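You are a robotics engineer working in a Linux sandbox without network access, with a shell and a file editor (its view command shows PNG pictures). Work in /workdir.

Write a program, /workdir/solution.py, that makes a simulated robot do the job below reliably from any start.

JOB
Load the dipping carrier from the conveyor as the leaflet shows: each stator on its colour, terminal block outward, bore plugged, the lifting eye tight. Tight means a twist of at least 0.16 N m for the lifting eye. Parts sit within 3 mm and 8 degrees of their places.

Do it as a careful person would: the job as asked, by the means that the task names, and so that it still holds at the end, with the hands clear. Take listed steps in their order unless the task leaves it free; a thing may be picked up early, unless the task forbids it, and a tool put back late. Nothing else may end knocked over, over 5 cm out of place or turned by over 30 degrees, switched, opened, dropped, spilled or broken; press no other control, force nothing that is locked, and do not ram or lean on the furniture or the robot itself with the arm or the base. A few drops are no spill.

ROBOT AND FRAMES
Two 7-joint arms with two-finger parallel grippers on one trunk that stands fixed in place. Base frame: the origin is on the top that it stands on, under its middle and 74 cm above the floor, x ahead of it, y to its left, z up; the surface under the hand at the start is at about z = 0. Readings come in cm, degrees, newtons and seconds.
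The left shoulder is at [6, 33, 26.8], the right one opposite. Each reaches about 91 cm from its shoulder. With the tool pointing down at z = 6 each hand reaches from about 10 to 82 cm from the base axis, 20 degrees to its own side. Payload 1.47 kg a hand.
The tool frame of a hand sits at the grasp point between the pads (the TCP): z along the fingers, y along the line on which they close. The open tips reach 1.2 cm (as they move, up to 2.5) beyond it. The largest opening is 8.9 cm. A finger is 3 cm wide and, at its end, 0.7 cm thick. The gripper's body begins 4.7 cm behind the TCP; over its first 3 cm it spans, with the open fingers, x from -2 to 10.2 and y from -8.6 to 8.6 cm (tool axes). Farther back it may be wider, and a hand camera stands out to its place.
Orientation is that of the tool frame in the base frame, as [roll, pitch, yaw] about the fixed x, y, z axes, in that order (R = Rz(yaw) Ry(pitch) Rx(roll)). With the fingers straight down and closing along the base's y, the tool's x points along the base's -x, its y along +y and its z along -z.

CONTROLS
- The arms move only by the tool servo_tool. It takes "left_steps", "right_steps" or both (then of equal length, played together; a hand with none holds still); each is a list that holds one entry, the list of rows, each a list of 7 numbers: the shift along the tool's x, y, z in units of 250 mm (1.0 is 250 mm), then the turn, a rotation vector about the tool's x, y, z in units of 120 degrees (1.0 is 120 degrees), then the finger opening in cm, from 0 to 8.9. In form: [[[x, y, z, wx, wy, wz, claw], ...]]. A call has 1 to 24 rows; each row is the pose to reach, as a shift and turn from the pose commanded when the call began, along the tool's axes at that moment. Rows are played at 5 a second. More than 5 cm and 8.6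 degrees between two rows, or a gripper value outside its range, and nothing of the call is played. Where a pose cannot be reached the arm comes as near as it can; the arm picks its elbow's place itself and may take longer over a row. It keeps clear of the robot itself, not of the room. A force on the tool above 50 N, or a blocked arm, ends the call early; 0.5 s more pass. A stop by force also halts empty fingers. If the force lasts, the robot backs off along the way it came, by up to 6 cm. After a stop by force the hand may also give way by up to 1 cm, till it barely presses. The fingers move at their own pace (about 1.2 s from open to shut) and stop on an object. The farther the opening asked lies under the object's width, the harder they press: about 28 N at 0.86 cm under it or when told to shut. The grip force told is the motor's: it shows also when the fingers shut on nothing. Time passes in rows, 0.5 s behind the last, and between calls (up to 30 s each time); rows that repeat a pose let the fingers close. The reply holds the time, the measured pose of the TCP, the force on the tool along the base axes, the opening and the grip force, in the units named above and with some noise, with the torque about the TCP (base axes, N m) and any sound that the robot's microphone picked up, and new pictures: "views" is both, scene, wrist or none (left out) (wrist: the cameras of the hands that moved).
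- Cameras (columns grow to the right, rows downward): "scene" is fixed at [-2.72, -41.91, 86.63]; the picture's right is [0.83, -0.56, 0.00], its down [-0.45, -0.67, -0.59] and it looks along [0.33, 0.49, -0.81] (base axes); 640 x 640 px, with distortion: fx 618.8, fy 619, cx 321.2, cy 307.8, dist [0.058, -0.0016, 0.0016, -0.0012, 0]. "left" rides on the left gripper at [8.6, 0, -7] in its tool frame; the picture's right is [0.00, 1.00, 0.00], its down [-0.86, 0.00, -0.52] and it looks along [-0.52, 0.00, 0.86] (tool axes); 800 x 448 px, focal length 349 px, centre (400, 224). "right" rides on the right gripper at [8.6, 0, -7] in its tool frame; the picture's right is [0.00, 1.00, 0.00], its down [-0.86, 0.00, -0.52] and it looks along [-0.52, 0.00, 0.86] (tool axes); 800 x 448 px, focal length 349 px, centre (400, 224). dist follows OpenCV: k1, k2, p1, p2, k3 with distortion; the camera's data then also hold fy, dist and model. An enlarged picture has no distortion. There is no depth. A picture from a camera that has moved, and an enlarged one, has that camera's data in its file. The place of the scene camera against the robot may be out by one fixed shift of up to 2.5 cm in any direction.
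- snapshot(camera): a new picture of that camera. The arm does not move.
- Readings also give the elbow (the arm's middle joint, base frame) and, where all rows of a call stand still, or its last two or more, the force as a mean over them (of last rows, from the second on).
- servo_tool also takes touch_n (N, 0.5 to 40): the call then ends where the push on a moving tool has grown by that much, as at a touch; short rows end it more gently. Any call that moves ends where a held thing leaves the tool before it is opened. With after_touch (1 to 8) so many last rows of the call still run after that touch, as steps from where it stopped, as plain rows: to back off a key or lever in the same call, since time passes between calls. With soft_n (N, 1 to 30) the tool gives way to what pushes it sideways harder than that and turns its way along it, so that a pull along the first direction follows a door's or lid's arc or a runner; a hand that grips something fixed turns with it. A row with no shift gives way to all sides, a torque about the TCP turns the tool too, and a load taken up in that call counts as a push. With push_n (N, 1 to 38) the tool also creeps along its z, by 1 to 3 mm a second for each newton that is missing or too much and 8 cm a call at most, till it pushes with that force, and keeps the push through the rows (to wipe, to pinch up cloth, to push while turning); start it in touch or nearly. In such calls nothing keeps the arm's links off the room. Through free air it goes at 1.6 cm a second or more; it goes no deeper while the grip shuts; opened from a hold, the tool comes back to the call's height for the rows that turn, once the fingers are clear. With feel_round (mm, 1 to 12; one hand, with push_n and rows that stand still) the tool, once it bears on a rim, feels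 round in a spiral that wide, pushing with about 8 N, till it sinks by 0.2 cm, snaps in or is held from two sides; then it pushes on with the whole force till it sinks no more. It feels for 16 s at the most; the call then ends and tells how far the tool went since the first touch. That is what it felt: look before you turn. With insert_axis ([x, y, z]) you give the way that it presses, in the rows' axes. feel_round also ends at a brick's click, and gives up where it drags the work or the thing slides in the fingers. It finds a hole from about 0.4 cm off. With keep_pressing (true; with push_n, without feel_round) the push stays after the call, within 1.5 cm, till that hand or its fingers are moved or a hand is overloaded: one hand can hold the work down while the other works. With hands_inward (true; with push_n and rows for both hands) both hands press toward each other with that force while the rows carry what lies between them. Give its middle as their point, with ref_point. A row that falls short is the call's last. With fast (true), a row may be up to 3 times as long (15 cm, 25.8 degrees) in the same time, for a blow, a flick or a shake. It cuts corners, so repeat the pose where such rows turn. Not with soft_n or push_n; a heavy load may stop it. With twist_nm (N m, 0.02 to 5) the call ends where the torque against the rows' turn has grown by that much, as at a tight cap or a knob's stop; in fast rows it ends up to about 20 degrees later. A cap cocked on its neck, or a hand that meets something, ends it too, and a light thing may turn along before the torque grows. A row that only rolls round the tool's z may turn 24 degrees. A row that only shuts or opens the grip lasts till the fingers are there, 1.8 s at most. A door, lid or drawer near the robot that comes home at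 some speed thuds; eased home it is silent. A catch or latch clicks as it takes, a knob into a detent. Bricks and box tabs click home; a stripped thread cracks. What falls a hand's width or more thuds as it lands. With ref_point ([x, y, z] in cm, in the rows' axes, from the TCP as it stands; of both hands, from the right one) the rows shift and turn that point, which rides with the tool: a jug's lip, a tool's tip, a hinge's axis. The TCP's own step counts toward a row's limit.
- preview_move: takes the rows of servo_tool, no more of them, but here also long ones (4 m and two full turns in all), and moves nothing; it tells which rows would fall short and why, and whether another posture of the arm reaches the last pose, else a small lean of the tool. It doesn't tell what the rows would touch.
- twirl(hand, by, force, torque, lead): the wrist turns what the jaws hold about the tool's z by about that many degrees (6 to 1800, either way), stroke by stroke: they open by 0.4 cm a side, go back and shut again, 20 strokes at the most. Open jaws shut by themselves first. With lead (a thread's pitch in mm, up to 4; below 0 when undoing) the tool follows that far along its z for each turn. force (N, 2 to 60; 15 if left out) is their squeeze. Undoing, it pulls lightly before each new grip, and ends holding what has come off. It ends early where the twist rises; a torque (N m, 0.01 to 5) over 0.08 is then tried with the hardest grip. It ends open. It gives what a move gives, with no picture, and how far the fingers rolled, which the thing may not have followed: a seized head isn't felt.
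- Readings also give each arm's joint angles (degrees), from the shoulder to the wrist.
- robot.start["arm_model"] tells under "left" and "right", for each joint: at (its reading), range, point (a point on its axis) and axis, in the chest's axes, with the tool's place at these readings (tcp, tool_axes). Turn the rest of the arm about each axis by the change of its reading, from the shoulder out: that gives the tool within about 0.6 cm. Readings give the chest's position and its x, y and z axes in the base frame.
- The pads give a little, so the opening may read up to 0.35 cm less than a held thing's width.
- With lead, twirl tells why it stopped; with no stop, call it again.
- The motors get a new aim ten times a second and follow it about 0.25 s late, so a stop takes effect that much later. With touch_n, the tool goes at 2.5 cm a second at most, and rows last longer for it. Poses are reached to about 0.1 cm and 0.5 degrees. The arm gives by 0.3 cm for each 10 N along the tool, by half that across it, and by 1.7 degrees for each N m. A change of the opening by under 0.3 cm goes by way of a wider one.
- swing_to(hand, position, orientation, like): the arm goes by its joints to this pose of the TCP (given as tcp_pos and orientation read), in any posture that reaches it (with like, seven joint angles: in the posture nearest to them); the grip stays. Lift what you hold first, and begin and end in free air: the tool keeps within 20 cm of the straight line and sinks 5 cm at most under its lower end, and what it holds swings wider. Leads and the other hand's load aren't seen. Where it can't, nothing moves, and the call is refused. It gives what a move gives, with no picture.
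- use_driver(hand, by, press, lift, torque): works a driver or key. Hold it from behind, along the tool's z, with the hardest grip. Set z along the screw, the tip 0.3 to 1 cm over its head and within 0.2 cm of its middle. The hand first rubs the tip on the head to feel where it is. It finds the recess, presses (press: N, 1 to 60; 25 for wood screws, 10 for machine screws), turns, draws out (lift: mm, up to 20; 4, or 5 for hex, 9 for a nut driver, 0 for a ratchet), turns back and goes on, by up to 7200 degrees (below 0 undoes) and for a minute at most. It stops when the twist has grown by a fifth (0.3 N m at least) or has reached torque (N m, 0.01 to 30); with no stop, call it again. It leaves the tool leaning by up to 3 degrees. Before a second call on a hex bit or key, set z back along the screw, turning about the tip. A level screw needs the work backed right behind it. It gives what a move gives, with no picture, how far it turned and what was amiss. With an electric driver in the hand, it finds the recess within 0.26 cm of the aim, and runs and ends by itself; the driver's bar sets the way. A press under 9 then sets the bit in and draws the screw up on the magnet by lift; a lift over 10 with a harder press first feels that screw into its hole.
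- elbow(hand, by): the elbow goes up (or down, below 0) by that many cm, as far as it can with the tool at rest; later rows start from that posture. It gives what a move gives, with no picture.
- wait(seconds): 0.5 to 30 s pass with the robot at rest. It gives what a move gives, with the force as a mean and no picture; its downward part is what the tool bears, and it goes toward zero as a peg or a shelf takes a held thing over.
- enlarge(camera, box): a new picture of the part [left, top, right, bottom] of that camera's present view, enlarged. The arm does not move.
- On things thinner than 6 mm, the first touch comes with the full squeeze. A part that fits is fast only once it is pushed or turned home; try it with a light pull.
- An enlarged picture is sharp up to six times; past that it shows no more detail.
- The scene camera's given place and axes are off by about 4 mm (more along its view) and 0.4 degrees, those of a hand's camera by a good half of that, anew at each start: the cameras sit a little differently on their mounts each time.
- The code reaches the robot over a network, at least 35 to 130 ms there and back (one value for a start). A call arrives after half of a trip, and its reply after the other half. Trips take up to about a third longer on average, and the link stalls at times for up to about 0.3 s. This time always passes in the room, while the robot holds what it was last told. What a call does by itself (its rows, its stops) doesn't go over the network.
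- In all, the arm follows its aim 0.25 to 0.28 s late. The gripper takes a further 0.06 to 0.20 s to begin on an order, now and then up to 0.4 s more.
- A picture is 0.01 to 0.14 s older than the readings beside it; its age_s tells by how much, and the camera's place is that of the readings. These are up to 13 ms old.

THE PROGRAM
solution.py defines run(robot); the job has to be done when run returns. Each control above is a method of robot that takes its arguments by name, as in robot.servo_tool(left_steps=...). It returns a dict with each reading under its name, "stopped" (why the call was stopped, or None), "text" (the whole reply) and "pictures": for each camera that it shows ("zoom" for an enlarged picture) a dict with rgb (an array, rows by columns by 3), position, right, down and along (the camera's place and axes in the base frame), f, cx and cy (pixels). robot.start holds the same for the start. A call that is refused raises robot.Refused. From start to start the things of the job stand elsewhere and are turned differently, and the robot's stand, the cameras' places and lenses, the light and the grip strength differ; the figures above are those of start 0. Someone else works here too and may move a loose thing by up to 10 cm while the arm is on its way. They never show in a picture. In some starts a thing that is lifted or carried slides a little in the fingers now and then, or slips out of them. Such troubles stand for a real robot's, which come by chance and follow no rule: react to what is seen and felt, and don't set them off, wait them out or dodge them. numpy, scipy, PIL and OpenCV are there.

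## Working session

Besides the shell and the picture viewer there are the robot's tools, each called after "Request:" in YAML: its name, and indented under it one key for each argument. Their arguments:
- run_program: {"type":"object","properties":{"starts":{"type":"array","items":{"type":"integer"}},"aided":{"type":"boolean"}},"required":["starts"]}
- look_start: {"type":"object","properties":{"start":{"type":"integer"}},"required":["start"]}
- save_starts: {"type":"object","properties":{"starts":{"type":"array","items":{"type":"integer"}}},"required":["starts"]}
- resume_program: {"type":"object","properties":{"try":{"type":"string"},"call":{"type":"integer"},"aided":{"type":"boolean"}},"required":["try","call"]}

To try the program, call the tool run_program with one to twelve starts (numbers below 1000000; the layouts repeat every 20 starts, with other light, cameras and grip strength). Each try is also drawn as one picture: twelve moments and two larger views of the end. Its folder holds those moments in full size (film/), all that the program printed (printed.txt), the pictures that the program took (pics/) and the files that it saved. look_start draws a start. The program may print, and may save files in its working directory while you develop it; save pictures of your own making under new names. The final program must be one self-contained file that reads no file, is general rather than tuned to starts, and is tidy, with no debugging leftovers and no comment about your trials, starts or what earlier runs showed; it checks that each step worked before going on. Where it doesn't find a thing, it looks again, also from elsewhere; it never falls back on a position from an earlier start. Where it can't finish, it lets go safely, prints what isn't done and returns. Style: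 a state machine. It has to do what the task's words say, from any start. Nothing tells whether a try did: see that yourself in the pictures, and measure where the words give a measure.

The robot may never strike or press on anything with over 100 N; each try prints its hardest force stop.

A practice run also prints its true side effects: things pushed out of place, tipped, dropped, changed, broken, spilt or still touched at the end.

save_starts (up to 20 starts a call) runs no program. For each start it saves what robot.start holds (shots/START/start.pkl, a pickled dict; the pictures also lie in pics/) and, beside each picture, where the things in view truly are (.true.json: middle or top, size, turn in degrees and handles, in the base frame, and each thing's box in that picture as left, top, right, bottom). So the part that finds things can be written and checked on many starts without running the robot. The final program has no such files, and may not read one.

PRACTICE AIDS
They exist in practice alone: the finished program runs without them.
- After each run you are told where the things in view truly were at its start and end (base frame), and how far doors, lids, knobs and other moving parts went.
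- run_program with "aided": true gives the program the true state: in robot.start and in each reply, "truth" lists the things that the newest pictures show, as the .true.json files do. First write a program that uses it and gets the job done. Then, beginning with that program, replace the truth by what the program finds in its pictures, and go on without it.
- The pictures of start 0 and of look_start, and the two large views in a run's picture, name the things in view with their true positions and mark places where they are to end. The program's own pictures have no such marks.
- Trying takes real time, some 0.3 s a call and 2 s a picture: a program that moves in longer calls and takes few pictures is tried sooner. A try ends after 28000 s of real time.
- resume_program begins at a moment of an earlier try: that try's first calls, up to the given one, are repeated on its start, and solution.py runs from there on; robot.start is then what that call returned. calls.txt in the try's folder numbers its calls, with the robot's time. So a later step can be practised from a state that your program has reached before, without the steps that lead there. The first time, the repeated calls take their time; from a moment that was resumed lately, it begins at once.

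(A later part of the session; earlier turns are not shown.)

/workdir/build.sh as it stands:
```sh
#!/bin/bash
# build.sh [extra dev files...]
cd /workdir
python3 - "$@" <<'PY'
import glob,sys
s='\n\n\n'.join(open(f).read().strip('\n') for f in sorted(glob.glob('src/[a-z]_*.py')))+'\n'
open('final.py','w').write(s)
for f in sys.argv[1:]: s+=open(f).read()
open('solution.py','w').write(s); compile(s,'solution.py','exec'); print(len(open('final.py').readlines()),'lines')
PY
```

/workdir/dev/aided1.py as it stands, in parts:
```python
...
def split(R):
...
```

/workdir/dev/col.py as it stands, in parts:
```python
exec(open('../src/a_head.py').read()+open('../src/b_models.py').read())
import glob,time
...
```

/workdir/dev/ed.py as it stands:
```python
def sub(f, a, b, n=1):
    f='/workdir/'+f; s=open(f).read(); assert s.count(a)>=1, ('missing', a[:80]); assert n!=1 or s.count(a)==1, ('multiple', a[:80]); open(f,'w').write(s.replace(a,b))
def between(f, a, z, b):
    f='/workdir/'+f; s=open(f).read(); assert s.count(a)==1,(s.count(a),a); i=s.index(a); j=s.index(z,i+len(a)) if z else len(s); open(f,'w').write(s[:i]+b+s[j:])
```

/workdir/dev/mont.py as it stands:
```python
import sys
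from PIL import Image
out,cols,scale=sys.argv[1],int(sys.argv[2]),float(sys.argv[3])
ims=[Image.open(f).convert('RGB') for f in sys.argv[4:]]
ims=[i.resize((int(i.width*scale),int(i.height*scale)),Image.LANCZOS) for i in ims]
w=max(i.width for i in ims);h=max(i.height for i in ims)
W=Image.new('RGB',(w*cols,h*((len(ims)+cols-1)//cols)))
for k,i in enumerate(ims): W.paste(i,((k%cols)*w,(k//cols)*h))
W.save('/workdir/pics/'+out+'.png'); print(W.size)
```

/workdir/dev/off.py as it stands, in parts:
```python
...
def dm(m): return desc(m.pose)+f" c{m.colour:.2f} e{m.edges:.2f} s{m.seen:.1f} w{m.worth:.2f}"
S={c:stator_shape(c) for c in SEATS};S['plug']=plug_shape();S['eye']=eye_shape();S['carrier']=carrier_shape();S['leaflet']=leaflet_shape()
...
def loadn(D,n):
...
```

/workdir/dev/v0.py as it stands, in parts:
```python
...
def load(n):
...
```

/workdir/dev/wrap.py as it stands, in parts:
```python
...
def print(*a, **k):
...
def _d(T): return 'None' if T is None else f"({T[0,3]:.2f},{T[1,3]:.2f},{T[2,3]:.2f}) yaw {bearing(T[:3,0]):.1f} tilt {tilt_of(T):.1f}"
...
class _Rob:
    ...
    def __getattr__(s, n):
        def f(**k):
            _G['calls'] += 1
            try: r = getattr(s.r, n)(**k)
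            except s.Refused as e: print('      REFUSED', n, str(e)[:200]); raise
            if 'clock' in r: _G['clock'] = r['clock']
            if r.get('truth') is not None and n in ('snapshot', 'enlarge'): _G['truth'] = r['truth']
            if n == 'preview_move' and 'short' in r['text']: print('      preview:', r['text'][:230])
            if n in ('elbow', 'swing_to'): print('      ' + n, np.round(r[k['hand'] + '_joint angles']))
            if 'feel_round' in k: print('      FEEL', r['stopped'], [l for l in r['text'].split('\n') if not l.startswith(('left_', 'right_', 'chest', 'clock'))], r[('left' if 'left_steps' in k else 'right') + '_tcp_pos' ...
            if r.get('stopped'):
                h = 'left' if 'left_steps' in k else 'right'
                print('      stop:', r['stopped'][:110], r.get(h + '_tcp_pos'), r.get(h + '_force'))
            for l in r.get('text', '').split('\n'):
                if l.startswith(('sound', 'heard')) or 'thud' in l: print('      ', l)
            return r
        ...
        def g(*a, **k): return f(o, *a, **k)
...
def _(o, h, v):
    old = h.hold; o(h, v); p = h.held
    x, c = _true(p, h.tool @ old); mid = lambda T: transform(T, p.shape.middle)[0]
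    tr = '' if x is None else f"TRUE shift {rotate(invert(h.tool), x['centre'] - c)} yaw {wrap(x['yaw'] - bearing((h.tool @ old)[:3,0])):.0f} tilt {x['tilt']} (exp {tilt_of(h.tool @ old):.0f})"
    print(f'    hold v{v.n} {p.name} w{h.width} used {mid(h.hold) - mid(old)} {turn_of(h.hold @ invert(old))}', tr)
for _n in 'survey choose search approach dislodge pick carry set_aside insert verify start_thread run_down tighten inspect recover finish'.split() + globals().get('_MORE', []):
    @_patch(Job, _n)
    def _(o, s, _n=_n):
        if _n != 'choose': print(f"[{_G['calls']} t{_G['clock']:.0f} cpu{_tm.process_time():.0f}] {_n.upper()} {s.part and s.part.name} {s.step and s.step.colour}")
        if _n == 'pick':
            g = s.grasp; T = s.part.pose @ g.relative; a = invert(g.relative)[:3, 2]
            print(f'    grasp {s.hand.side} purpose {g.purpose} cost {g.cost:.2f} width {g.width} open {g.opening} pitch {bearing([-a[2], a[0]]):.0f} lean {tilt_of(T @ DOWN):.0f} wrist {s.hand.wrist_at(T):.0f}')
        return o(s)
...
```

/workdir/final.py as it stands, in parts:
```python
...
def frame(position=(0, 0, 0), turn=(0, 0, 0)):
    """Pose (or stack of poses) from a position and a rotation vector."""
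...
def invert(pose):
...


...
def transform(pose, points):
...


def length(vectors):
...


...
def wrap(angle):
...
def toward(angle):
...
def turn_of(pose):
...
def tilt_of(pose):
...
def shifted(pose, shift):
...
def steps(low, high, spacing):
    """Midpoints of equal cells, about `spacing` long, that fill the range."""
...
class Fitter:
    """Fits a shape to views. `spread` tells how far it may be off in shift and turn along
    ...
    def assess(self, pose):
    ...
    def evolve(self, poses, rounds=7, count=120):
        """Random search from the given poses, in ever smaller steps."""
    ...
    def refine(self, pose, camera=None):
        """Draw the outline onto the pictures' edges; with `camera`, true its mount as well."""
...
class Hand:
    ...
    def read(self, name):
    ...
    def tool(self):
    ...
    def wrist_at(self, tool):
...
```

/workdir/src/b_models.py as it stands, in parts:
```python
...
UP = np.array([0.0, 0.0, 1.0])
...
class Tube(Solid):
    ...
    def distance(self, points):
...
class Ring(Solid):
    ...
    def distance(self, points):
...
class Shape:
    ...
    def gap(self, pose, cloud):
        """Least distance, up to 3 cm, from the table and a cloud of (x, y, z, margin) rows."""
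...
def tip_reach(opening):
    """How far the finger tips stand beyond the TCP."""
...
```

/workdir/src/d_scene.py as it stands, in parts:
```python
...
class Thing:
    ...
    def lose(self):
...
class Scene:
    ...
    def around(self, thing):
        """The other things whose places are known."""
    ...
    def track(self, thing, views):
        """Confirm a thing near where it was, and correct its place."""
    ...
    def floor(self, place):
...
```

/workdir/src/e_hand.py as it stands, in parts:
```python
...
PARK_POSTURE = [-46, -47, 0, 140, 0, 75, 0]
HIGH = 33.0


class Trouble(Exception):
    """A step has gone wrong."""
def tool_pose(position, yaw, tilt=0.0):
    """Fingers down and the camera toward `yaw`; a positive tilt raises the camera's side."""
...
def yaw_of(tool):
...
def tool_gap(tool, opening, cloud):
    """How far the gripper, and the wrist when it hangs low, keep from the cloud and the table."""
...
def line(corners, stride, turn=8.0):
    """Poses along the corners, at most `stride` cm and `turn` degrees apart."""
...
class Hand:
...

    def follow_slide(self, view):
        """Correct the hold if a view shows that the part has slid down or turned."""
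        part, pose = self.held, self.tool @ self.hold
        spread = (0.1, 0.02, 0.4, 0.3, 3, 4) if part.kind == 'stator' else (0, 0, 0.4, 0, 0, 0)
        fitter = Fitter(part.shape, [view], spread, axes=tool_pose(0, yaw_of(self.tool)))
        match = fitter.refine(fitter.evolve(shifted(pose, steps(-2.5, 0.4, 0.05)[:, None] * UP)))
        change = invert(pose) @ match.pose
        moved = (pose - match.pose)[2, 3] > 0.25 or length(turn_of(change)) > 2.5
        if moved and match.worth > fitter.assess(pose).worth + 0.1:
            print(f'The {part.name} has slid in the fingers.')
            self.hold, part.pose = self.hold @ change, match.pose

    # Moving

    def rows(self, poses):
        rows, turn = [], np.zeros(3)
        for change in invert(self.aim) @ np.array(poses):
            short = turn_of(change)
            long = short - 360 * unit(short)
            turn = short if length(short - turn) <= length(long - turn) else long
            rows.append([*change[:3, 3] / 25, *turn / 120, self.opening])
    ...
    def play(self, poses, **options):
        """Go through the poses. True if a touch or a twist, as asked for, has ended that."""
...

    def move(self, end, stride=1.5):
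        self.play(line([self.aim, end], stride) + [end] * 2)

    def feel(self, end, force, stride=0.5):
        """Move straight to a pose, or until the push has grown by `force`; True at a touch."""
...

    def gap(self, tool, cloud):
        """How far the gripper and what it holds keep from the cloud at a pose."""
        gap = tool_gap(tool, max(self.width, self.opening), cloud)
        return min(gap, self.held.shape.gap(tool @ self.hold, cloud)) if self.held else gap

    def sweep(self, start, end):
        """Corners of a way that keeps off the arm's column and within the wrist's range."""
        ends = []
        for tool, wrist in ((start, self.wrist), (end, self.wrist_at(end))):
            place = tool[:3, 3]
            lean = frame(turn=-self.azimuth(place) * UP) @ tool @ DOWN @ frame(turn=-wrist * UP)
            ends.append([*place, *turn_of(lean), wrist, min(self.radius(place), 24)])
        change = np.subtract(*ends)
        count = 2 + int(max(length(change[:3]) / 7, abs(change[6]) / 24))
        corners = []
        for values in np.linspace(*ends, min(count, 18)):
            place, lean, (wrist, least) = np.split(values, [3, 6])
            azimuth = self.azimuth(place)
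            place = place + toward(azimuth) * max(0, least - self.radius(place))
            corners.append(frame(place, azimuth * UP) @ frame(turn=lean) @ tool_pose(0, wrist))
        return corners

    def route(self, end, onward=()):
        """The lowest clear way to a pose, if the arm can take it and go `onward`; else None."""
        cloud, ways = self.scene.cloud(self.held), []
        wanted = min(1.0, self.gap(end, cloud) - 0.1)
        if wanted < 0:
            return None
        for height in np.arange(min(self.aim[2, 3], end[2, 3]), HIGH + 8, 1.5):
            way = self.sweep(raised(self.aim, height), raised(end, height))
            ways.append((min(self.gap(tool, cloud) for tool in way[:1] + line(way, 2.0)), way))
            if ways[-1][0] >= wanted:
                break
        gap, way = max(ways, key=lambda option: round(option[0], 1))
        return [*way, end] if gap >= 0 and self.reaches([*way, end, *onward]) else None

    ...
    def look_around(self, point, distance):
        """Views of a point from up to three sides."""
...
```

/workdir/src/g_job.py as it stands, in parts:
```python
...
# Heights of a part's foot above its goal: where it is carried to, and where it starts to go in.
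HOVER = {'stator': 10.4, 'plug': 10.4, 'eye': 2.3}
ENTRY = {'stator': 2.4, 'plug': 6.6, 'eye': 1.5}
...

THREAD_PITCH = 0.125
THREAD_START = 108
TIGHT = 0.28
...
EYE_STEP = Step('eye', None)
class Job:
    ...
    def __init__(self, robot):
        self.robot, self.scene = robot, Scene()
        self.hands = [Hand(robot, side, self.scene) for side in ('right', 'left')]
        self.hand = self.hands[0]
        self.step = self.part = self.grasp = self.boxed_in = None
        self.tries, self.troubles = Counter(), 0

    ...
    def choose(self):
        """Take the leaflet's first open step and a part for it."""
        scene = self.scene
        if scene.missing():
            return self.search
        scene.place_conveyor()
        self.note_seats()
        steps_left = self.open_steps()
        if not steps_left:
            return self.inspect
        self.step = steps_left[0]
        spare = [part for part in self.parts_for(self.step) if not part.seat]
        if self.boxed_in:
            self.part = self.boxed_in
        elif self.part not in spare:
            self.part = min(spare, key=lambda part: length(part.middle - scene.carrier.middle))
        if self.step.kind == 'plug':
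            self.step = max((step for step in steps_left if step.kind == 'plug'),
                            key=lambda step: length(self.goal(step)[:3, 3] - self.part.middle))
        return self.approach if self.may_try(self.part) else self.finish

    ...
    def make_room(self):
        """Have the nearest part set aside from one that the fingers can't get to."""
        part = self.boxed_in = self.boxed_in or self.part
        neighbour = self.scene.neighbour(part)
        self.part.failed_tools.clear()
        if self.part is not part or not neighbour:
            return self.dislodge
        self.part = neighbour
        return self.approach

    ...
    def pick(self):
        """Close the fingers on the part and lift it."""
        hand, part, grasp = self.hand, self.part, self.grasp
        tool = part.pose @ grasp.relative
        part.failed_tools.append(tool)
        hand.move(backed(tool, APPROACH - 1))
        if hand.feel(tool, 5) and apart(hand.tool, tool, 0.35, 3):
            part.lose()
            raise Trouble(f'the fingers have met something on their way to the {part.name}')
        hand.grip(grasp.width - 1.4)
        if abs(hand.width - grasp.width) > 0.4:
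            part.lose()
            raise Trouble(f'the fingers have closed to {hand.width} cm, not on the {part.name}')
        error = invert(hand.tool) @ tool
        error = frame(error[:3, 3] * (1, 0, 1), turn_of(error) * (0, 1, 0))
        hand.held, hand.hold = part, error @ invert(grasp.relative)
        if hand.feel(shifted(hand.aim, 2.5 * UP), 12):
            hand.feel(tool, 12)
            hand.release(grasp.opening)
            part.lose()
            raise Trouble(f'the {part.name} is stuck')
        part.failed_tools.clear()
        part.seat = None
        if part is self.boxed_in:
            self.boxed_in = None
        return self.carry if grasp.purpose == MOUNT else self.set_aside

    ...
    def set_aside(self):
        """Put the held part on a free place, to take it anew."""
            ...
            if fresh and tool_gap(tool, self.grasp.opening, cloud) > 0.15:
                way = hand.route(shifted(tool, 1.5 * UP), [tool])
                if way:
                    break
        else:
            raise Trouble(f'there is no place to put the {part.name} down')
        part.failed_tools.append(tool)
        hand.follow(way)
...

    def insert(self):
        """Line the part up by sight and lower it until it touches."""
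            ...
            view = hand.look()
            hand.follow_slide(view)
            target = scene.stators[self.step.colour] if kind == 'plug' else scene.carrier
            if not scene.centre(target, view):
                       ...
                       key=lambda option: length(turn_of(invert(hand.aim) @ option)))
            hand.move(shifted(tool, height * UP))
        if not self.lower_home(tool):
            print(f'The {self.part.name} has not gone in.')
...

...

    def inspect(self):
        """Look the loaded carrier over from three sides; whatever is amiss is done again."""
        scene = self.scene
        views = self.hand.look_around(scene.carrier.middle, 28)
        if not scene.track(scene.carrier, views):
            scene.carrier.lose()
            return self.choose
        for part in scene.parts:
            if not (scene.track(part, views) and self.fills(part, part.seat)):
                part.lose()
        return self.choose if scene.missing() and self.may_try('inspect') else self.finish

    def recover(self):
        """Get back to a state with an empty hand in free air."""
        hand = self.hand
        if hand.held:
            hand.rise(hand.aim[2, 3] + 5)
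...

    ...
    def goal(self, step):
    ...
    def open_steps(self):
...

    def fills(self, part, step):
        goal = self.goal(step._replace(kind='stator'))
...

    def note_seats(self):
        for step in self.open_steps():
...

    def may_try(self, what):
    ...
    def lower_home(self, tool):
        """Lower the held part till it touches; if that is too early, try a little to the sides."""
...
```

```bash
cd /workdir && python3 - <<'E'
import sys; sys.path.insert(0,'dev')
from ed import *
b='src/b_models.py'; d='src/d_scene.py'; e='src/e_hand.py'; g='src/g_job.py'
between(e,"    def follow_slide(self, view):","    # Moving",'''    def follow_slide(self, view):
        """Correct the hold if a view shows that the part has slid down or turned. False if it
        doesn't show how the part sits in the fingers."""
        part, pose = self.held, self.tool @ self.hold
        spread = (0.1, 0.02, 0.4, 0.3, 3, 4) if part.kind == 'stator' else (0, 0, 0.4, 0, 0, 0)
        fitter = Fitter(part.shape, [view], spread, axes=tool_pose(0, yaw_of(self.tool)))
        match = fitter.refine(fitter.evolve(shifted(pose, steps(-SAG, 0.4, 0.05)[:, None] * UP)))
        change = invert(pose) @ match.pose
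        if match.worth < 0.4:
            return False
        sunk = (pose - match.pose)[2, 3] > 0.25 and match.worth > fitter.assess(pose).worth + 0.1
        if sunk or abs(turn_of(change)[2]) > 2:
            print(f'The {part.name} has slid in the fingers.')
            self.hold, part.pose = self.hold @ change, match.pose
        return True

''')
sub(e,"HIGH = 33.0\n","HIGH = 33.0\nSAG = 2.5  # Room that is kept under a carried part, in case it slides down in the fingers.\n")
between(e,"    def gap(self, tool, cloud):","    def sweep(",'''    def gap(self, tool, cloud, sags=(0,)):
        """How far the gripper and what it holds keep from the cloud at a pose."""
        gaps = [self.held.shape.gap(shifted(tool @ self.hold, -sag * UP), cloud)
                for sag in sags if self.held]
        return min([tool_gap(tool, max(self.width, self.opening), cloud), *gaps])

''')
sub(e,"""            ways.append((min(self.gap(tool, cloud) for tool in way[:1] + line(way, 2.0)), way))
            if ways[-1][0] >= wanted:
""","""            gap = min(self.gap(tool, cloud, (0, SAG)) for tool in way[:1] + line(way, 2.0))
            ways.append((gap, way))
            if gap >= wanted:
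""")
sub(g,"'eye': 2.3}","'eye': 4.6}")
sub(g,"way = hand.route(shifted(tool, 1.5 * UP), [tool])","way = hand.route(shifted(tool, (SAG + 0.5) * UP), [tool])")
sub(g,"""        else:
            raise Trouble(f'there is no place""","""        else:
            part.failed_tools.clear()
            raise Trouble(f'there is no place""")
sub(g,"""            hand.follow_slide(view)
""","""            if not hand.follow_slide(view):
                print(f'The {self.part.name} sits askew in the fingers.')
                return self.set_aside
""")
sub(g,"""            hand.move(shifted(tool, height * UP))
        if not self.lower_home(tool):""","""            blocked = hand.move(shifted(tool, height * UP), touch_n=8)
        if blocked or not self.lower_home(tool):""")
sub(e,"""    def move(self, end, stride=1.5):
        self.play(line([self.aim, end], stride) + [end] * 2)""","""    def move(self, end, stride=1.5, **options):
        return self.play(line([self.aim, end], stride) + [end] * 2, **options)""")
sub(g,"""        self.tries, self.troubles = Counter(), 0""","""        self.stage, self.tries, self.troubles = 'stator', Counter(), 0""")
sub(g,"""        if not steps_left:
            return self.inspect
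""","""        if self.stage != self.next_stage():
            return self.inspect if self.may_try('inspect') else self.finish
        if not steps_left:
            return self.finish
""")
between(g,"    def inspect(self):","    def recover(self):",'''    def inspect(self):
        """After each kind of part, look the carrier over; whatever is amiss is done again."""
        scene = self.scene
        views = self.hand.look_around(scene.carrier.middle, 28)
        if not (views and scene.track(scene.carrier, views)):
            scene.carrier.lose()
            return self.choose
        for part in scene.parts:
            if part.seat and not scene.track(part, views):
                part.lose()
            if part.seat and not self.fills(part, part.seat, *STILL_SEATED):
                part.seat = None
        self.stage = self.next_stage()
        return self.choose

''')
between(g,"    def fills(self, part, step):","    def note_seats",'''    def next_stage(self):
        return next((step.kind for step in self.open_steps()), None)

    def fills(self, part, step, distance=0.27, angle=4.5):
        error = invert(self.goal(step._replace(kind='stator'))) @ part.pose
        turn = length(turn_of(error)) if part.kind == 'stator' else tilt_of(error)
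        return length(error[:3, 3]) < distance and turn < angle

''')
sub(g,"THREAD_PITCH = 0.125\n","STILL_SEATED = (0.35, 6.5)\nTHREAD_PITCH = 0.125\n")
sub(g,"""        if hand.feel(shifted(hand.aim, 2.5 * UP), 12):
            hand.feel(tool, 12)
""","""        on_stud = part.kind == 'eye' and self.fills(part, EYE_STEP, 1.3, 10)
        if hand.feel(shifted(hand.aim, 2.5 * UP), 5 if on_stud else 12):
            hand.feel(tool, 12)
            if on_stud:
                return self.run_down
""")
E
./build.sh dev/wrap.py; grep -c "NO " runs/01[248]_*/log.txt; grep -B3 "LOSE" runs/01[248]_*/log.txt | grep -A3 -E 'APPROACH' | cut -c1-170 | head -20
```

```text
1765 lines
runs/012_start0/log.txt:0
runs/012_start3/log.txt:0
runs/012_start7/log.txt:0
runs/012_start8/log.txt:0
runs/014_start1/log.txt:0
runs/014_start11/log.txt:0
runs/014_start16/log.txt:0
runs/014_start19/log.txt:0
runs/014_start2/log.txt:0
runs/014_start4/log.txt:0
runs/014_start5/log.txt:1
runs/014_start9/log.txt:0
runs/018_start13/log.txt:0
runs/018_start14/log.txt:0
runs/018_start15/log.txt:0
runs/018_start17/log.txt:1
runs/018_start18/log.txt:0
runs/018_start26/log.txt:0
runs/018_start30/log.txt:0
runs/018_start32/log.txt:0
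```

```bash
cd /workdir && grep -B4 -A6 "NO " runs/018_start17/log.txt | cut -c1-150; cat > dev/moved.py <<'E'
import glob,pickle,sys,numpy as np
for D in sorted(sum([glob.glob('/workdir/runs/'+a) for a in sys.argv[1:]],[])):
    seen={}
    for k in sorted(glob.glob(D+'/v*.pkl')):
        p=pickle.load(open(k,'rb'))
        for t in p.get('truth') or []:
            c=np.array(t['centre']); n=t['name']
            if (n=='masking plug' and abs(c[2]-3.6)<.05) or (n=='lifting eye' and abs(c[2]-2.8)<.1) or n in('leaflet','dipping carrier'):
                L=seen.setdefault(n,[])
                if all(np.linalg.norm(c-o)>1 for o,_ in L): L.append((c,k[-7:-4]))
    print(D[-12:],{n:[(c[:2].round().tolist(),v) for c,v in L] for n,L in seen.items() if len(L)>(4 if 'plug' in n else 1)})
E
python3 dev/moved.py '01[248]_*'
```

```text
    ok green stator (37.76,14.85,0.70) yaw 43.8 tilt 0.0 c0.64 e0.61 s0.7 | err [-0.04  0.05 -0.02] yaw 43.0 tilt 0
      stop: stopped in row 21 (right hand): the force on the tool changed by as much as was asked; the commanded pose now  [37.7, 14.85, 8.63] [-0.5, 
[141 t244 cpu27] VERIFY plug green
    view 32 right [37.58 14.7  14.73] yaw 44 lean 0 J [ 19  32  46  98 -26  61  29]
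    NO plug (37.69,14.84,0.70) yaw 43.8 tilt 0.0 c0.85 e0.52 s0.5 | err [-0.01  0.03 -0.02] yaw 14.0 tilt 0
      elbow [ 58. -22. -21. 145. -19.  54. -95.]
    view 33 left [36.14 13.56 18.39] yaw -145 lean 8 J [ 58 -22 -21 145 -19  54 -95]
    view 34 left [39.67 13.86 18.37] yaw -30 lean 8 J [ 44  -7 -13 130  -2  64   2]
    view 35 left [37.97 17.11 18.4 ] yaw 85 lean 8 J [ 29 -21  -7 146   7  52 104]
    ok plug (37.71,14.77,0.70) yaw 51.9 tilt 0.0 c0.82 e0.81 s1.7 | err [ 0.01 -0.03 -0.02] yaw 14.0 tilt 0
[156 t270 cpu30] APPROACH plug red
s/012_start0 {'lifting eye': [([12.0, -21.0], '001'), ([41.0, -39.0], '055')]}
s/012_start3 {}
s/012_start7 {'lifting eye': [([21.0, -22.0], '001'), ([32.0, -22.0], '063')]}
s/012_start8 {'masking plug': [([35.0, -19.0], '001'), ([26.0, -17.0], '001'), ([18.0, -31.0], '001'), ([19.0, -15.0], '001'), ([44.0, -45.0], '077')]}
s/014_start1 {}
/014_start11 {}
/014_start16 {'lifting eye': [([17.0, -22.0], '001'), ([38.0, -22.0], '046')]}
/014_start19 {'masking plug': [([20.0, 16.0], '001'), ([11.0, -6.0], '001'), ([12.0, -21.0], '001'), ([31.0, -20.0], '001'), ([42.0, -32.0], '044')]}
s/014_start2 {'lifting eye': [([19.0, -24.0], '001'), ([31.0, -14.0], '046')]}
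s/014_start4 {}
s/014_start5 {}
s/014_start9 {}
/018_start13 {'masking plug': [([28.0, -27.0], '001'), ([23.0, -17.0], '001'), ([25.0, -38.0], '001'), ([17.0, -23.0], '002'), ([43.0, -37.0], '049')]}
/018_start14 {}
/018_start15 {'lifting eye': [([22.0, -33.0], '001'), ([42.0, -34.0], '046')]}
/018_start17 {}
/018_start18 {}
/018_start26 {'lifting eye': [([9.0, -21.0], '001'), ([35.0, -31.0], '046')]}
/018_start30 {'lifting eye': [([46.0, -24.0], '001'), ([42.0, -24.0], '048')]}
/018_start32 {'lifting eye': [([18.0, -32.0], '001'), ([42.0, -28.0], '049')]}
```

```bash
cd /workdir && cat > dev/x_move.py <<'E'

def _setup(job):
    R = np.random.default_rng(int(job.robot.start['pictures']['left']['rgb'].sum()) % 2**31); sc = job.scene
    todo = {sc.plugs[R.integers(4)], sc.plugs[R.integers(4)], sc.eye}; when = {sc.parts[i] for i in (R.integers(4), 4 + R.integers(4), 8)}
    oa, oc = job.approach, job.carry
    def approach():
        p = job.part
        if p in todo:
            todo.discard(p)
            for _ in range(50):
                T = shifted(p.pose, R.uniform(2, 10) * toward(R.uniform(-100, 100))) @ frame(turn=R.uniform(-40, 40) * UP)
                if min(o.distance(T[:3, 3] + 2 * UP) for o in sc.around(p)) > 4 and sc.floor(T[:3, 3]) == 0: break
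            print('    TESTMOVE', p.name, _d(p.pose), _d(T)); p.pose = T
        return oa()
    def carry():
        if job.part in when:
            when.discard(job.part); C = sc.carrier.pose
            T = shifted(C, R.uniform(2, 10) * toward(R.uniform(-140, 20))) @ frame(turn=R.uniform(-25, 25) * UP)
            print('    TESTMOVE carrier', _d(C), _d(T))
            for p in sc.parts + [sc.carrier]:
                if p.seat or p is sc.carrier: p.pose = T @ invert(C) @ p.pose
        return oc()
    job.approach, job.carry = approach, carry
E
./build.sh dev/x_move.py dev/wrap.py
```

```text
1765 lines
```

Request:
run_program:
  starts: [18,3]
  aided: true

```text
start 18: the program ran to its end; ended at 690 s after 389 calls; force stops 0; side effects: none; picture: runs/019_start18/film.png
truly, at the start (base frame, cm): blue-banded stator middle [35.0, 21.5, 9.4], turned 90.0 degrees; red-banded stator middle [35.0, 30.4, 9.4], turned -90.0 degrees; green-banded stator middle [35.0, 39.2, 9.4], turned 0.0 degrees; yellow-banded stator middle [35.0, 48.1, 9.4], turned -180.0 degrees; masking plug middle [20.5, -32.5, 3.6], turned -123.0 degrees; masking plug middle [41.4, -30.5, 3.6], turned 153.0 degrees; masking plug middle [52.9, -22.3, 3.6], turned -39.0 degrees; masking plug middle [24.7, -26.6, 3.6], turned 156.0 degrees; lifting eye middle [39.0, -22.4, 2.8], turned 1.0 degrees; small pallet middle [35.0, 21.5, 6.8], turned -90.0 degrees; leaflet middle [56.8, 12.3, 13.3], turned -93.0 degrees; small pallet middle [35.0, 30.4, 6.8], turned -90.0 degrees; dipping carrier middle [33.0, 0.0, 5.0], turned -90.0 degrees; small pallet middle [35.0, 39.2, 6.8], turned -90.0 degrees; small pallet middle [35.0, 48.1, 6.8], turned -90.0 degrees
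truly, at the end (base frame, cm): blue-banded stator middle [14.5, -7.5, 3.1], turned -78.0 degrees; red-banded stator middle [35.0, 30.4, 9.4], turned -90.0 degrees; green-banded stator middle [35.0, 39.2, 9.4], turned 0.0 degrees; yellow-banded stator middle [35.0, 48.1, 9.4], turned -180.0 degrees; masking plug middle [20.5, -32.5, 3.6], turned -123.0 degrees; masking plug middle [41.4, -30.5, 3.6], turned 153.0 degrees; masking plug middle [52.9, -22.3, 3.6], turned -39.0 degrees; masking plug middle [24.7, -26.6, 3.6], turned 156.0 degrees; lifting eye middle [39.0, -22.4, 2.8], turned 1.0 degrees; small pallet middle [35.0, 48.1, 6.8], turned -90.0 degrees; small pallet middle [35.0, 39.2, 6.8], turned -90.0 degrees; small pallet middle [35.0, 30.4, 6.8], turned -90.0 degrees; small pallet middle [34.9, 21.6, 6.8], turned -90.0 degrees
The blue stator sits askew in the fingers.
The blue stator sits askew in the fingers.
The blue stator sits askew in the fingers.
The blue stator sits askew in the fingers.
The blue stator sits askew in the fingers.
The blue stator sits askew in the fingers.
The blue stator sits askew in the fingers.
The blue stator sits askew in the fingers.
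The blue stator sits askew in the fingers.
The blue stator sits askew in the fingers.
The blue stator sits askew in the fingers.
The blue stator sits askew in the fingers.
The blue stator sits askew in the fingers.
The blue stator sits askew in the fingers.
Not done: the blue stator is not on its seat; the red stator is not on its seat; the green stator is not on its seat; the yellow stator is not on its seat; the blue bore is not plugged; the red bore is not plugged; the green bore is not plugged; the yellow bore is not plugged; the lifting eye is not tight.

start 3: the program ran to its end; ended at 846 s after 445 calls; force stops 0; side effects: none; picture: runs/019_start3/film.png
truly, at the start (base frame, cm): blue-banded stator middle [30.0, 16.5, 9.4], turned 90.0 degrees; red-banded stator middle [30.0, 25.4, 9.4], turned -90.0 degrees; green-banded stator middle [30.0, 34.2, 9.4], turned 0.0 degrees; yellow-banded stator middle [30.0, 43.1, 9.4], turned -180.0 degrees; masking plug middle [27.0, -25.2, 3.6], turned -162.0 degrees; masking plug middle [37.2, -22.2, 3.6], turned 39.0 degrees; masking plug middle [47.9, -37.0, 3.6], turned 116.0 degrees; lifting eye middle [27.8, -49.0, 2.8], turned 112.0 degrees; leaflet middle [53.5, -5.2, 13.3], turned -90.0 degrees; small pallet middle [30.0, 16.5, 6.8], turned -90.0 degrees; dipping carrier middle [28.0, -5.0, 5.0], turned -90.0 degrees; small pallet middle [30.0, 25.4, 6.8], turned -90.0 degrees; small pallet middle [30.0, 34.2, 6.8], turned -90.0 degrees
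truly, at the end (base frame, cm): blue-banded stator middle [49.4, 28.2, 3.1], turned 157.0 degrees; red-banded stator middle [30.0, 25.4, 9.4], turned -90.0 degrees; green-banded stator middle [30.0, 34.2, 9.4], turned 0.0 degrees; yellow-banded stator middle [30.0, 43.1, 9.4], turned -180.0 degrees; masking plug middle [27.0, -25.2, 3.6], turned -162.0 degrees; masking plug middle [37.2, -22.2, 3.6], turned 39.0 degrees; masking plug middle [47.9, -37.0, 3.6], turned 116.0 degrees; masking plug middle [20.0, -38.2, 3.6], turned -32.0 degrees; lifting eye middle [27.8, -49.0, 2.8], turned 112.0 degrees; small pallet middle [30.0, 43.1, 6.8], turned -90.0 degrees; small pallet middle [30.0, 34.2, 6.8], turned -90.0 degrees; small pallet middle [30.0, 25.4, 6.8], turned -90.0 degrees
The blue stator sits askew in the fingers.
The blue stator sits askew in the fingers.
The blue stator sits askew in the fingers.
The blue stator sits askew in the fingers.
The blue stator sits askew in the fingers.
carry: the blue stator has left the fingers
set_aside: the blue stator has left the fingers
set_aside: the blue stator has left the fingers
pick: the blue stator has left the fingers
pick: the blue stator has left the fingers
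Not done: the blue stator is not on its seat; the red stator is not on its seat; the green stator is not on its seat; the yellow stator is not on its seat; the blue bore is not plugged; the red bore is not plugged; the green bore is not plugged; the yellow bore is not plugged; the lifting eye is not tight.
```

```bash
cd /workdir && grep -m3 -B4 -A1 askew runs/019_start18/log.txt | cut -c1-150; python3 - <<'E'
exec(open('/workdir/dev/off.py').read())
v=loadn('019_start18',14); pose=v.tool@v.p['hold']
f=Fitter(S['blue'],[v],(0.1, 0.02, 0.4, 0.3, 3, 4),axes=tool_pose(0,yaw_of(v.tool)))
print(dm(f.assess(pose)), dm(f.refine(f.evolve(shifted(pose, steps(-2.5, 0.4, 0.05)[:, None] * UP)))))
E
grep -B9 -A3 "^pick: " runs/019_start3/log.txt | cut -c1-170
```

```text
[56 t104 cpu22] CARRY blue stator blue
[59 t111 cpu22] INSERT blue stator blue
    view 14 left [37.69 -4.7  14.87] yaw -45 lean 0 J [ 46  10   4 119  -1  51   6]
    hold v14 blue stator w5.39 used [0. 0. 0.] [0. 0. 0.] TRUE shift [0.02 0.06 0.02] yaw 0 tilt 0 (exp 0)
The blue stator sits askew in the fingers.
[60 t111 cpu22] SET_ASIDE blue stator blue
--
[81 t149 cpu26] CARRY blue stator blue
[83 t153 cpu26] INSERT blue stator blue
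    view 19 left [37.77 -4.69 15.06] yaw -45 lean 0 J [ 47  10   3 119  -1  52   5]
    hold v19 blue stator w5.39 used [0. 0. 0.] [-0. -0. -0.] TRUE shift [-0.03 -0.01  0.07] yaw 0 tilt 0 (exp 0)
The blue stator sits askew in the fingers.
[84 t153 cpu26] SET_ASIDE blue stator blue
--
[105 t191 cpu29] CARRY blue stator blue
[107 t195 cpu29] INSERT blue stator blue
    view 24 left [37.73 -4.79 15.09] yaw -45 lean 0 J [ 49   9   1 119   0  52   5]
    hold v24 blue stator w5.38 used [0. 0. 0.] [ 0. -0. -0.] TRUE shift [ 0.05 -0.04  0.02] yaw 0 tilt 0 (exp 0)
The blue stator sits askew in the fingers.
[108 t195 cpu30] SET_ASIDE blue stator blue
(37.74,-4.75,10.84) yaw -45.0 tilt 0.2 c0.67 e0.45 s0.8 w0.83 (37.64,-4.76,10.89) yaw -45.8 tilt 0.4 c0.68 e0.63 s0.8 w1.01
    ok blue stator (42.44,4.58,2.76) yaw 163.9 tilt 90.7 c0.66 e0.61 s3.0 | err [0.03 0.01 0.02] yaw 159.0 tilt 90
[304 t573 cpu75] APPROACH blue stator blue
      elbow [ 37.  15.  28. 130. -61.  59.   5.]
    view 65 left [36.83  0.19  9.05] yaw -103 lean 42 J [ 37  15  28 130 -61  59   5]
    ok blue stator (42.44,4.60,2.76) yaw 166.2 tilt 91.0 c0.70 e0.60 s1.0 | err [0.01 0.04 0.  ] yaw 159.0 tilt 90
[308 t580 cpu76] PICK blue stator blue
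    grasp left purpose 1 cost 5.25 width 5.4 open 7.3 pitch 60 lean 42 wrist -62
      stop: stopped in row 6 (left hand): the held thing left the tool; the commanded pose is now the measured one [40.25, 2.15, 7.02] [0.1, 0.1, 0.0]
    LOSE blue stator (42.36,4.60,5.24) yaw 165.7 tilt 91.0 | err [-0.08  0.04  2.48] yaw 159.0 tilt 90
pick: the blue stator has left the fingers
[312 t588 cpu76] RECOVER blue stator blue
[315 t591 cpu76] SEARCH blue stator blue
    LOSE blue stator None 
--
    view 77 right [39.32  3.77 16.6 ] yaw 160 lean 8 J [ 19   9  33 119 -16  52 -99]
    ok blue stator (42.46,5.84,2.66) yaw 164.6 tilt 90.5 c0.63 e0.57 s3.0 | err [-0.03  0.03 -0.07] yaw 161.0 tilt 90
[364 t690 cpu89] APPROACH blue stator blue
      elbow [ 32.   8.  22. 137. -65.  30.  36.]
    view 78 right [37.38  2.81  9.27] yaw 74 lean 32 J [ 32   8  22 137 -65  30  36]
    ok blue stator (42.44,5.84,2.64) yaw 163.5 tilt 90.3 c0.58 e0.62 s1.0 | err [-0.04  0.02 -0.08] yaw 161.0 tilt 90
[368 t698 cpu90] PICK blue stator blue
    grasp right purpose 2 cost 3.03 width 5.4 open 7.3 pitch -80 lean 32 wrist 28
    LOSE blue stator (42.48,5.92,5.12) yaw 163.3 tilt 90.3 | err [-0.    0.11  2.4 ] yaw 161.0 tilt 90
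pick: the blue stator has left the fingers
[372 t705 cpu90] RECOVER blue stator blue
[375 t709 cpu90] SEARCH blue stator blue
    LOSE blue stator None 
```

```bash
cd /workdir && python3 - <<'E'
import sys; sys.path.insert(0,'dev')
from ed import *
sub('dev/wrap.py',"old = h.hold; o(h, v); p = h.held","old = h.hold; r = o(h, v); p = h.held")
sub('dev/wrap.py',"{turn_of(h.hold @ invert(old))}', tr)\n","{turn_of(h.hold @ invert(old))}', tr); return r\n")
sub('dev/wrap.py',"wrist {s.hand.wrist_at(T):.0f}')","wrist {s.hand.wrist_at(T):.0f} mid {transform(invert(g.relative), s.part.shape.middle)[0] - tip_reach(g.width) * UP} roll {T[2,1]:.2f}')")
sub('dev/wrap.py',"approach dislodge","approach make_room dislodge")
sub('dev/wrap.py',"r['stopped'][:110]","r['stopped'].replace('the force on the tool changed by as much as was asked', 'touch').split(';')[0][:110]")
E
awk '/^carry: the blue/,0' runs/019_start3/log.txt | grep -v -E "elbow|preview|LOSE blue stator None|    view" | cut -c1-170 | head -70; python3 dev/mont.py m 2 1 runs/019_start3/v065.png runs/019_start3/v078.png
```

```text
carry: the blue stator has left the fingers
[191 t366 cpu40] RECOVER blue stator blue
[194 t368 cpu40] SEARCH blue stator blue
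    ok blue stator (37.85,8.43,2.74) yaw 156.7 tilt 90.6 c0.61 e0.55 s2.5 | err [-0.05 -0.    0.01] yaw 157.0 tilt 90
    ok blue stator (37.83,8.49,2.73) yaw 156.9 tilt 90.9 c0.61 e0.55 s2.9 | err [-0.05  0.05 -0.01] yaw 157.0 tilt 90
[216 t410 cpu49] APPROACH blue stator blue
    ok blue stator (37.84,8.46,2.71) yaw 157.1 tilt 90.4 c0.66 e0.58 s1.0 | err [-0.05  0.02 -0.01] yaw 157.0 tilt 90
[220 t419 cpu50] PICK blue stator blue
    grasp right purpose 1 cost 3.01 width 5.4 open 7.3 pitch -50 lean 40 wrist 16
[224 t427 cpu50] SET_ASIDE blue stator blue
      stop: stopped in row 3 (right hand): the held thing left the tool; the commanded pose is now the measured one [36.12, 4.63, 8.43] [0.2, 0.3, 0.1]
    LOSE blue stator (37.80,8.67,7.09) yaw 157.3 tilt 90.7 | err [-0.07  0.22  4.35] yaw 157.0 tilt 90
set_aside: the blue stator has left the fingers
[226 t429 cpu50] RECOVER blue stator blue
[229 t432 cpu50] SEARCH blue stator blue
    ok blue stator (36.97,8.92,2.72) yaw 172.0 tilt 91.3 c0.56 e0.54 s2.9 | err [-0.05  0.07 -0.05] yaw 172.0 tilt 90
    ok blue stator (36.99,8.90,2.70) yaw 171.9 tilt 90.6 c0.62 e0.61 s2.9 | err [-0.04  0.06 -0.03] yaw 172.0 tilt 90
[247 t460 cpu56] APPROACH blue stator blue
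    ok blue stator (36.99,8.89,2.69) yaw 172.0 tilt 90.5 c0.61 e0.57 s1.0 | err [-0.03  0.04 -0.03] yaw 172.0 tilt 90
[251 t470 cpu57] PICK blue stator blue
    grasp right purpose 1 cost 2.84 width 5.4 open 7.3 pitch -50 lean 40 wrist 31
[255 t477 cpu57] SET_ASIDE blue stator blue
      stop: stopped in row 8 (right hand): the held thing left the tool; the commanded pose is now the measured one [36.3, 4.61, 19.21] [-0.8, 0.1, 0.0]
    LOSE blue stator (36.94,8.92,17.92) yaw 171.7 tilt 90.0 | err [-0.1   0.08 15.22] yaw 172.0 tilt 90
set_aside: the blue stator has left the fingers
[257 t480 cpu57] RECOVER blue stator blue
[260 t483 cpu57] SEARCH blue stator blue
    ok blue stator (43.06,3.20,2.69) yaw -20.4 tilt 91.0 c0.55 e0.54 s3.0 | err [ 0.02 -0.03 -0.07] yaw -18.0 tilt 90
    ok blue stator (43.03,3.23,2.77) yaw -21.4 tilt 91.5 c0.59 e0.60 s2.8 | err [ 0.01 -0.   -0.02] yaw -18.0 tilt 90
[278 t515 cpu66] APPROACH blue stator blue
[281 t526 cpu67] DISLODGE blue stator blue
      stop: stopped in row 14 (left hand): the force on the tool changed by as much as was asked; the commanded pose now l [41.37, -1.54, 7.84] [0.7, -0.4, 1.4]
[286 t544 cpu70] SEARCH blue stator blue
    LOSE blue stator (40.33,6.23,2.77) yaw -21.4 tilt 91.5 | err [-2.69  3.   -0.02] yaw -18.0 tilt 90
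    ok blue stator (42.42,4.57,2.71) yaw 162.8 tilt 90.5 c0.66 e0.57 s3.0 | err [ 0.03 -0.01 -0.02] yaw 159.0 tilt 90
    ok blue stator (42.44,4.58,2.76) yaw 163.9 tilt 90.7 c0.66 e0.61 s3.0 | err [0.03 0.01 0.02] yaw 159.0 tilt 90
[304 t573 cpu75] APPROACH blue stator blue
    ok blue stator (42.44,4.60,2.76) yaw 166.2 tilt 91.0 c0.70 e0.60 s1.0 | err [0.01 0.04 0.  ] yaw 159.0 tilt 90
[308 t580 cpu76] PICK blue stator blue
    grasp left purpose 1 cost 5.25 width 5.4 open 7.3 pitch 60 lean 42 wrist -62
      stop: stopped in row 6 (left hand): the held thing left the tool; the commanded pose is now the measured one [40.25, 2.15, 7.02] [0.1, 0.1, 0.0]
    LOSE blue stator (42.36,4.60,5.24) yaw 165.7 tilt 91.0 | err [-0.08  0.04  2.48] yaw 159.0 tilt 90
pick: the blue stator has left the fingers
[312 t588 cpu76] RECOVER blue stator blue
[315 t591 cpu76] SEARCH blue stator blue
    ok blue stator (43.33,4.20,2.72) yaw -21.9 tilt 90.9 c0.67 e0.57 s2.8 | err [ 0.01 -0.   -0.04] yaw -19.0 tilt 90
    ok blue stator (43.28,4.20,2.73) yaw -20.3 tilt 90.4 c0.71 e0.59 s2.8 | err [-0.02 -0.01  0.  ] yaw -19.0 tilt 90
[333 t617 cpu80] APPROACH blue stator blue
[336 t628 cpu82] DISLODGE blue stator blue
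      stop: stopped in row 14 (right hand): the force on the tool changed by as much as was asked; the commanded pose now  [41.47, -0.63, 7.85] [0.1, 0.4, 0.1]
[342 t648 cpu85] SEARCH blue stator blue
    LOSE blue stator (40.64,7.25,2.73) yaw -20.3 tilt 90.4 | err [-2.66  3.04  0.  ] yaw -19.0 tilt 90
      swing_to [-45. -46.  -1. 140.  -0.  76.  -1.]
    ok blue stator (42.47,5.83,2.62) yaw 159.9 tilt 89.8 c0.58 e0.53 s3.0 | err [-0.02  0.01 -0.07] yaw 161.0 tilt 90
    ok blue stator (42.46,5.84,2.66) yaw 164.6 tilt 90.5 c0.63 e0.57 s3.0 | err [-0.03  0.03 -0.07] yaw 161.0 tilt 90
[364 t690 cpu89] APPROACH blue stator blue
    ok blue stator (42.44,5.84,2.64) yaw 163.5 tilt 90.3 c0.58 e0.62 s1.0 | err [-0.04  0.02 -0.08] yaw 161.0 tilt 90
[368 t698 cpu90] PICK blue stator blue
    grasp right purpose 2 cost 3.03 width 5.4 open 7.3 pitch -80 lean 32 wrist 28
    LOSE blue stator (42.48,5.92,5.12) yaw 163.3 tilt 90.3 | err [-0.    0.11  2.4 ] yaw 161.0 tilt 90
pick: the blue stator has left the fingers
[372 t705 cpu90] RECOVER blue stator blue
[375 t709 cpu90] SEARCH blue stator blue
    ok blue stator (43.53,5.08,2.66) yaw -20.9 tilt 90.6 c0.54 e0.56 s2.7 | err [ 0.02 -0.03 -0.08] yaw -20.0 tilt 90
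    ok blue stator (43.53,5.09,2.65) yaw -20.5 tilt 90.4 c0.60 e0.59 s2.7 | err [ 0.01 -0.01 -0.08] yaw -20.0 tilt 90
[393 t740 cpu99] APPROACH blue stator blue
[396 t751 cpu100] DISLODGE blue stator blue
      stop: stopped in row 14 (left hand): the force on the tool changed by as much as was asked; the commanded pose now l [41.87, 0.17, 7.83] [0.7, 0.9, 1.1]
[401 t769 cpu103] SEARCH blue stator blue
    LOSE blue stator (40.12,6.89,2.65) yaw -20.5 tilt 90.4 | err [-3.4   1.79 -0.08] yaw -20.0 tilt 90
(1600, 448)
```

View /workdir/pics/m.png

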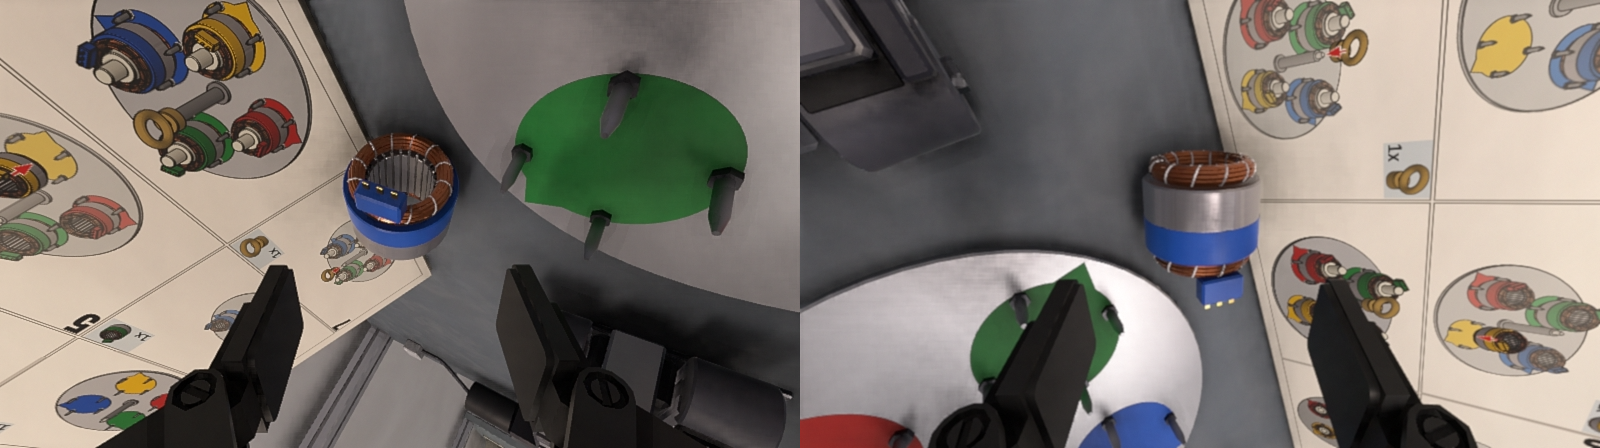

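```bash
cd /workdir && cat > dev/t11.py <<'E'
exec(open('/workdir/dev/off.py').read())
import re,os
rows=[]
for D in sorted(sum([glob.glob('/workdir/runs/'+a) for a in sys.argv[1:]],[])):
    L=open(D+'/log.txt').read().split('\n') if os.path.exists(D+'/log.txt') else []
    for i,l in enumerate(L):
        m=re.match(r'    grasp \w+ purpose (\d) cost (\S+) width (\S+) .*pitch (\S+) lean (\S+)',l)
        if not m or (m[1]=='0'): continue
        n=next(int(x.split()[1]) for x in L[i::-1] if x.startswith('    view'))
        p=pickle.load(open(f'{D}/v{n:03d}.pkl','rb')); w=float(m[3]); T=p['tool']@frame((0,0,6+tip_reach(w)))
        P=min([q for q in p['poses'][2:] if q is not None],key=lambda q:length(transform(q,3*UP)[0]-T[:3,3]))
        lo,hi={5.4:(1,4.1),1.6:(4.95,7.15),2.9:(0,4.95),0.9:(1.2,5.5),4.3:(3.2,3.5),2.6:(0,1.35)}[w]
        pts=transform(invert(T)@P,np.linspace(lo,hi,40)[:,None]*UP); ins=np.minimum(1.5-abs(pts[:,0]),-pts[:,2])
        nxt=[]
        for x in L[i+1:]:
            if 'APPROACH' in x: break
            if re.match('[a-z_]+: ',x): nxt.append(x[:45])
        rows.append((w,round((ins>0).mean()*(hi-lo),1),round(ins.max(),1),m[4],m[5],round(T[2,1],2),D[14:],n,*nxt))
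for r in sorted(rows): print(*r)
E
python3 dev/t11.py '01[2-9]_*' | grep -v "019_start18"
```

```text
0.9 3.4 1.2 -20 20 0.0 018_start26 45
0.9 3.4 1.5 -10 10 -0.0 012_start0 53
0.9 3.5 1.4 -10 10 0.0 014_start9 54 pick: the right arm has fallen short
0.9 3.5 1.4 -10 10 0.0 014_start9 55 pick: the right arm has fallen short
0.9 3.5 1.4 -10 10 0.0 014_start9 59 pick: the right arm has fallen short
0.9 3.5 1.4 -10 10 0.0 014_start9 60 pick: the right arm has fallen short
0.9 3.7 0.5 0 0 -0.0 015_start9 94 set_aside: the lifting eye has left the finge
0.9 3.7 1.5 -10 10 0.0 014_start16 45
0.9 3.7 1.5 -10 10 -0.0 014_start9 52 pick: the right arm has fallen short
0.9 3.7 1.5 -10 10 0.0 014_start9 57 pick: the right arm has fallen short
0.9 3.8 1.4 -10 10 -0.0 014_start9 56 pick: the right arm has fallen short
0.9 3.8 1.5 -10 10 0.0 014_start9 51 pick: the right arm has fallen short
0.9 3.8 1.5 -10 10 0.0 014_start9 53 pick: the right arm has fallen short
0.9 3.8 1.5 -10 10 0.0 014_start9 58 pick: the right arm has fallen short
0.9 3.9 1.5 -10 10 -0.0 014_start2 45
1.6 1.2 0.3 -0 0 0.0 017_start1 1
1.6 1.3 0.4 0 0 0.0 017_start1 84
1.6 1.3 0.4 100 13 0.01 015_start5 84
1.6 1.3 0.9 -90 1 -0.0 017_start1 92
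1.6 1.3 0.9 90 0 0.0 017_start1 49
1.6 1.3 0.9 90 5 0.0 015_start5 76 set_aside: the plug has left the fingers
1.6 1.8 1.3 0 0 0.01 017_start1 76
1.6 1.9 1.4 0 0 0.0 017_start1 16
2.9 1.1 0.3 50 39 -0.0 012_start8 75
2.9 1.4 0.4 50 39 0.0 015_start12 53
2.9 1.4 0.4 60 33 -0.26 015_start5 92 set_aside: stopped in row 14 (left hand): the set_aside: stopped in row 7 (left hand): the  set_aside: stopped in row 5 (left hand): the  set_aside: stopped in row 6 (left hand): the  set_aside: stopped in row 6 (left hand): the  set_aside: stopped in row 6 (left hand): the  set_aside: stopped in row 5 (left hand): the  set_aside: stopped in row 5 (left hand): the  set_aside: stopped in row 5 (left hand): the  set_aside: stopped in row 5 (left hand): the  set_aside: stopped in row 5 (left hand): the  set_aside: stopped in row 6 (left hand): the  set_aside: stopped in row 7 (left hand): the  set_aside: stopped in row 5 (left hand): the  set_aside: stopped in row 5 (left hand): the  set_aside: stopped in row 5 (left hand): the  set_aside: stopped in row 5 (left hand): the  set_aside: stopped in row 5 (left hand): the  set_aside: stopped in row 6 (left hand): the  set_aside: stopped in row 6 (left hand): the  finish: stopped in row 4 (left hand): the arm
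2.9 1.4 0.4 60 33 0.26 017_start1 53
2.9 1.5 0.5 60 34 -0.26 018_start13 48
2.9 1.9 0.7 -40 50 -0.0 015_start9 63
2.9 2.0 0.7 -40 51 -0.0 015_start1 99
2.9 2.1 0.7 50 39 -0.0 015_start9 82
2.9 2.4 0.9 -50 41 -0.0 017_start1 120
2.9 3.0 0.4 -90 2 -0.0 015_start1 95
2.9 3.0 1.0 -90 4 -0.0 015_start9 57
4.3 0.3 1.2 -10 10 0.0 018_start15 45
4.3 0.3 1.3 -20 20 -0.0 015_start12 61
4.3 0.3 1.4 -20 20 0.0 018_start32 48
5.4 1.2 0.4 60 42 -0.5 019_start3 65 pick: the blue stator has left the fingers
5.4 1.4 0.4 60 30 0.0 012_start8 21
5.4 1.4 1.4 -0 0 0.0 015_start12 89
5.4 1.5 0.9 -50 40 0.0 019_start3 45 set_aside: the blue stator has left the finge
5.4 1.5 1.5 0 0 -0.0 015_start1 20
5.4 1.6 1.0 -50 40 0.0 019_start3 52 set_aside: the blue stator has left the finge
5.4 2.1 1.5 0 0 0.0 017_start1 80
5.4 2.2 1.4 -10 10 0.0 017_start1 100
5.4 2.2 1.5 -10 9 0.13 015_start6 20
5.4 2.2 1.5 0 0 -0.0 017_start1 20
5.4 2.2 1.5 0 0 -0.0 018_start14 27
5.4 2.3 0.4 0 0 -0.0 017_start1 12
5.4 2.3 0.6 -10 6 0.07 015_start5 20
5.4 2.3 1.4 -10 6 -0.1 015_start9 24
5.4 2.3 1.5 -10 10 -0.0 015_start19 63
5.4 2.4 0.6 -0 0 0.0 017_start1 5 set_aside: the green stator has left the fing
5.4 2.4 1.4 30 32 0.0 015_start5 46
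5.4 2.5 0.6 -80 32 0.5 019_start3 78 pick: the blue stator has left the fingers
5.4 2.5 0.9 50 12 0.21 018_start14 20 set_aside: the blue stator has left the finge
5.4 2.6 0.9 50 40 0.0 019_start3 91
5.4 2.6 1.5 -20 20 -0.0 017_start1 88
5.4 2.8 1.3 60 30 -0.0 015_start1 54
5.4 3.1 1.4 150 34 -0.07 015_start1 50
```

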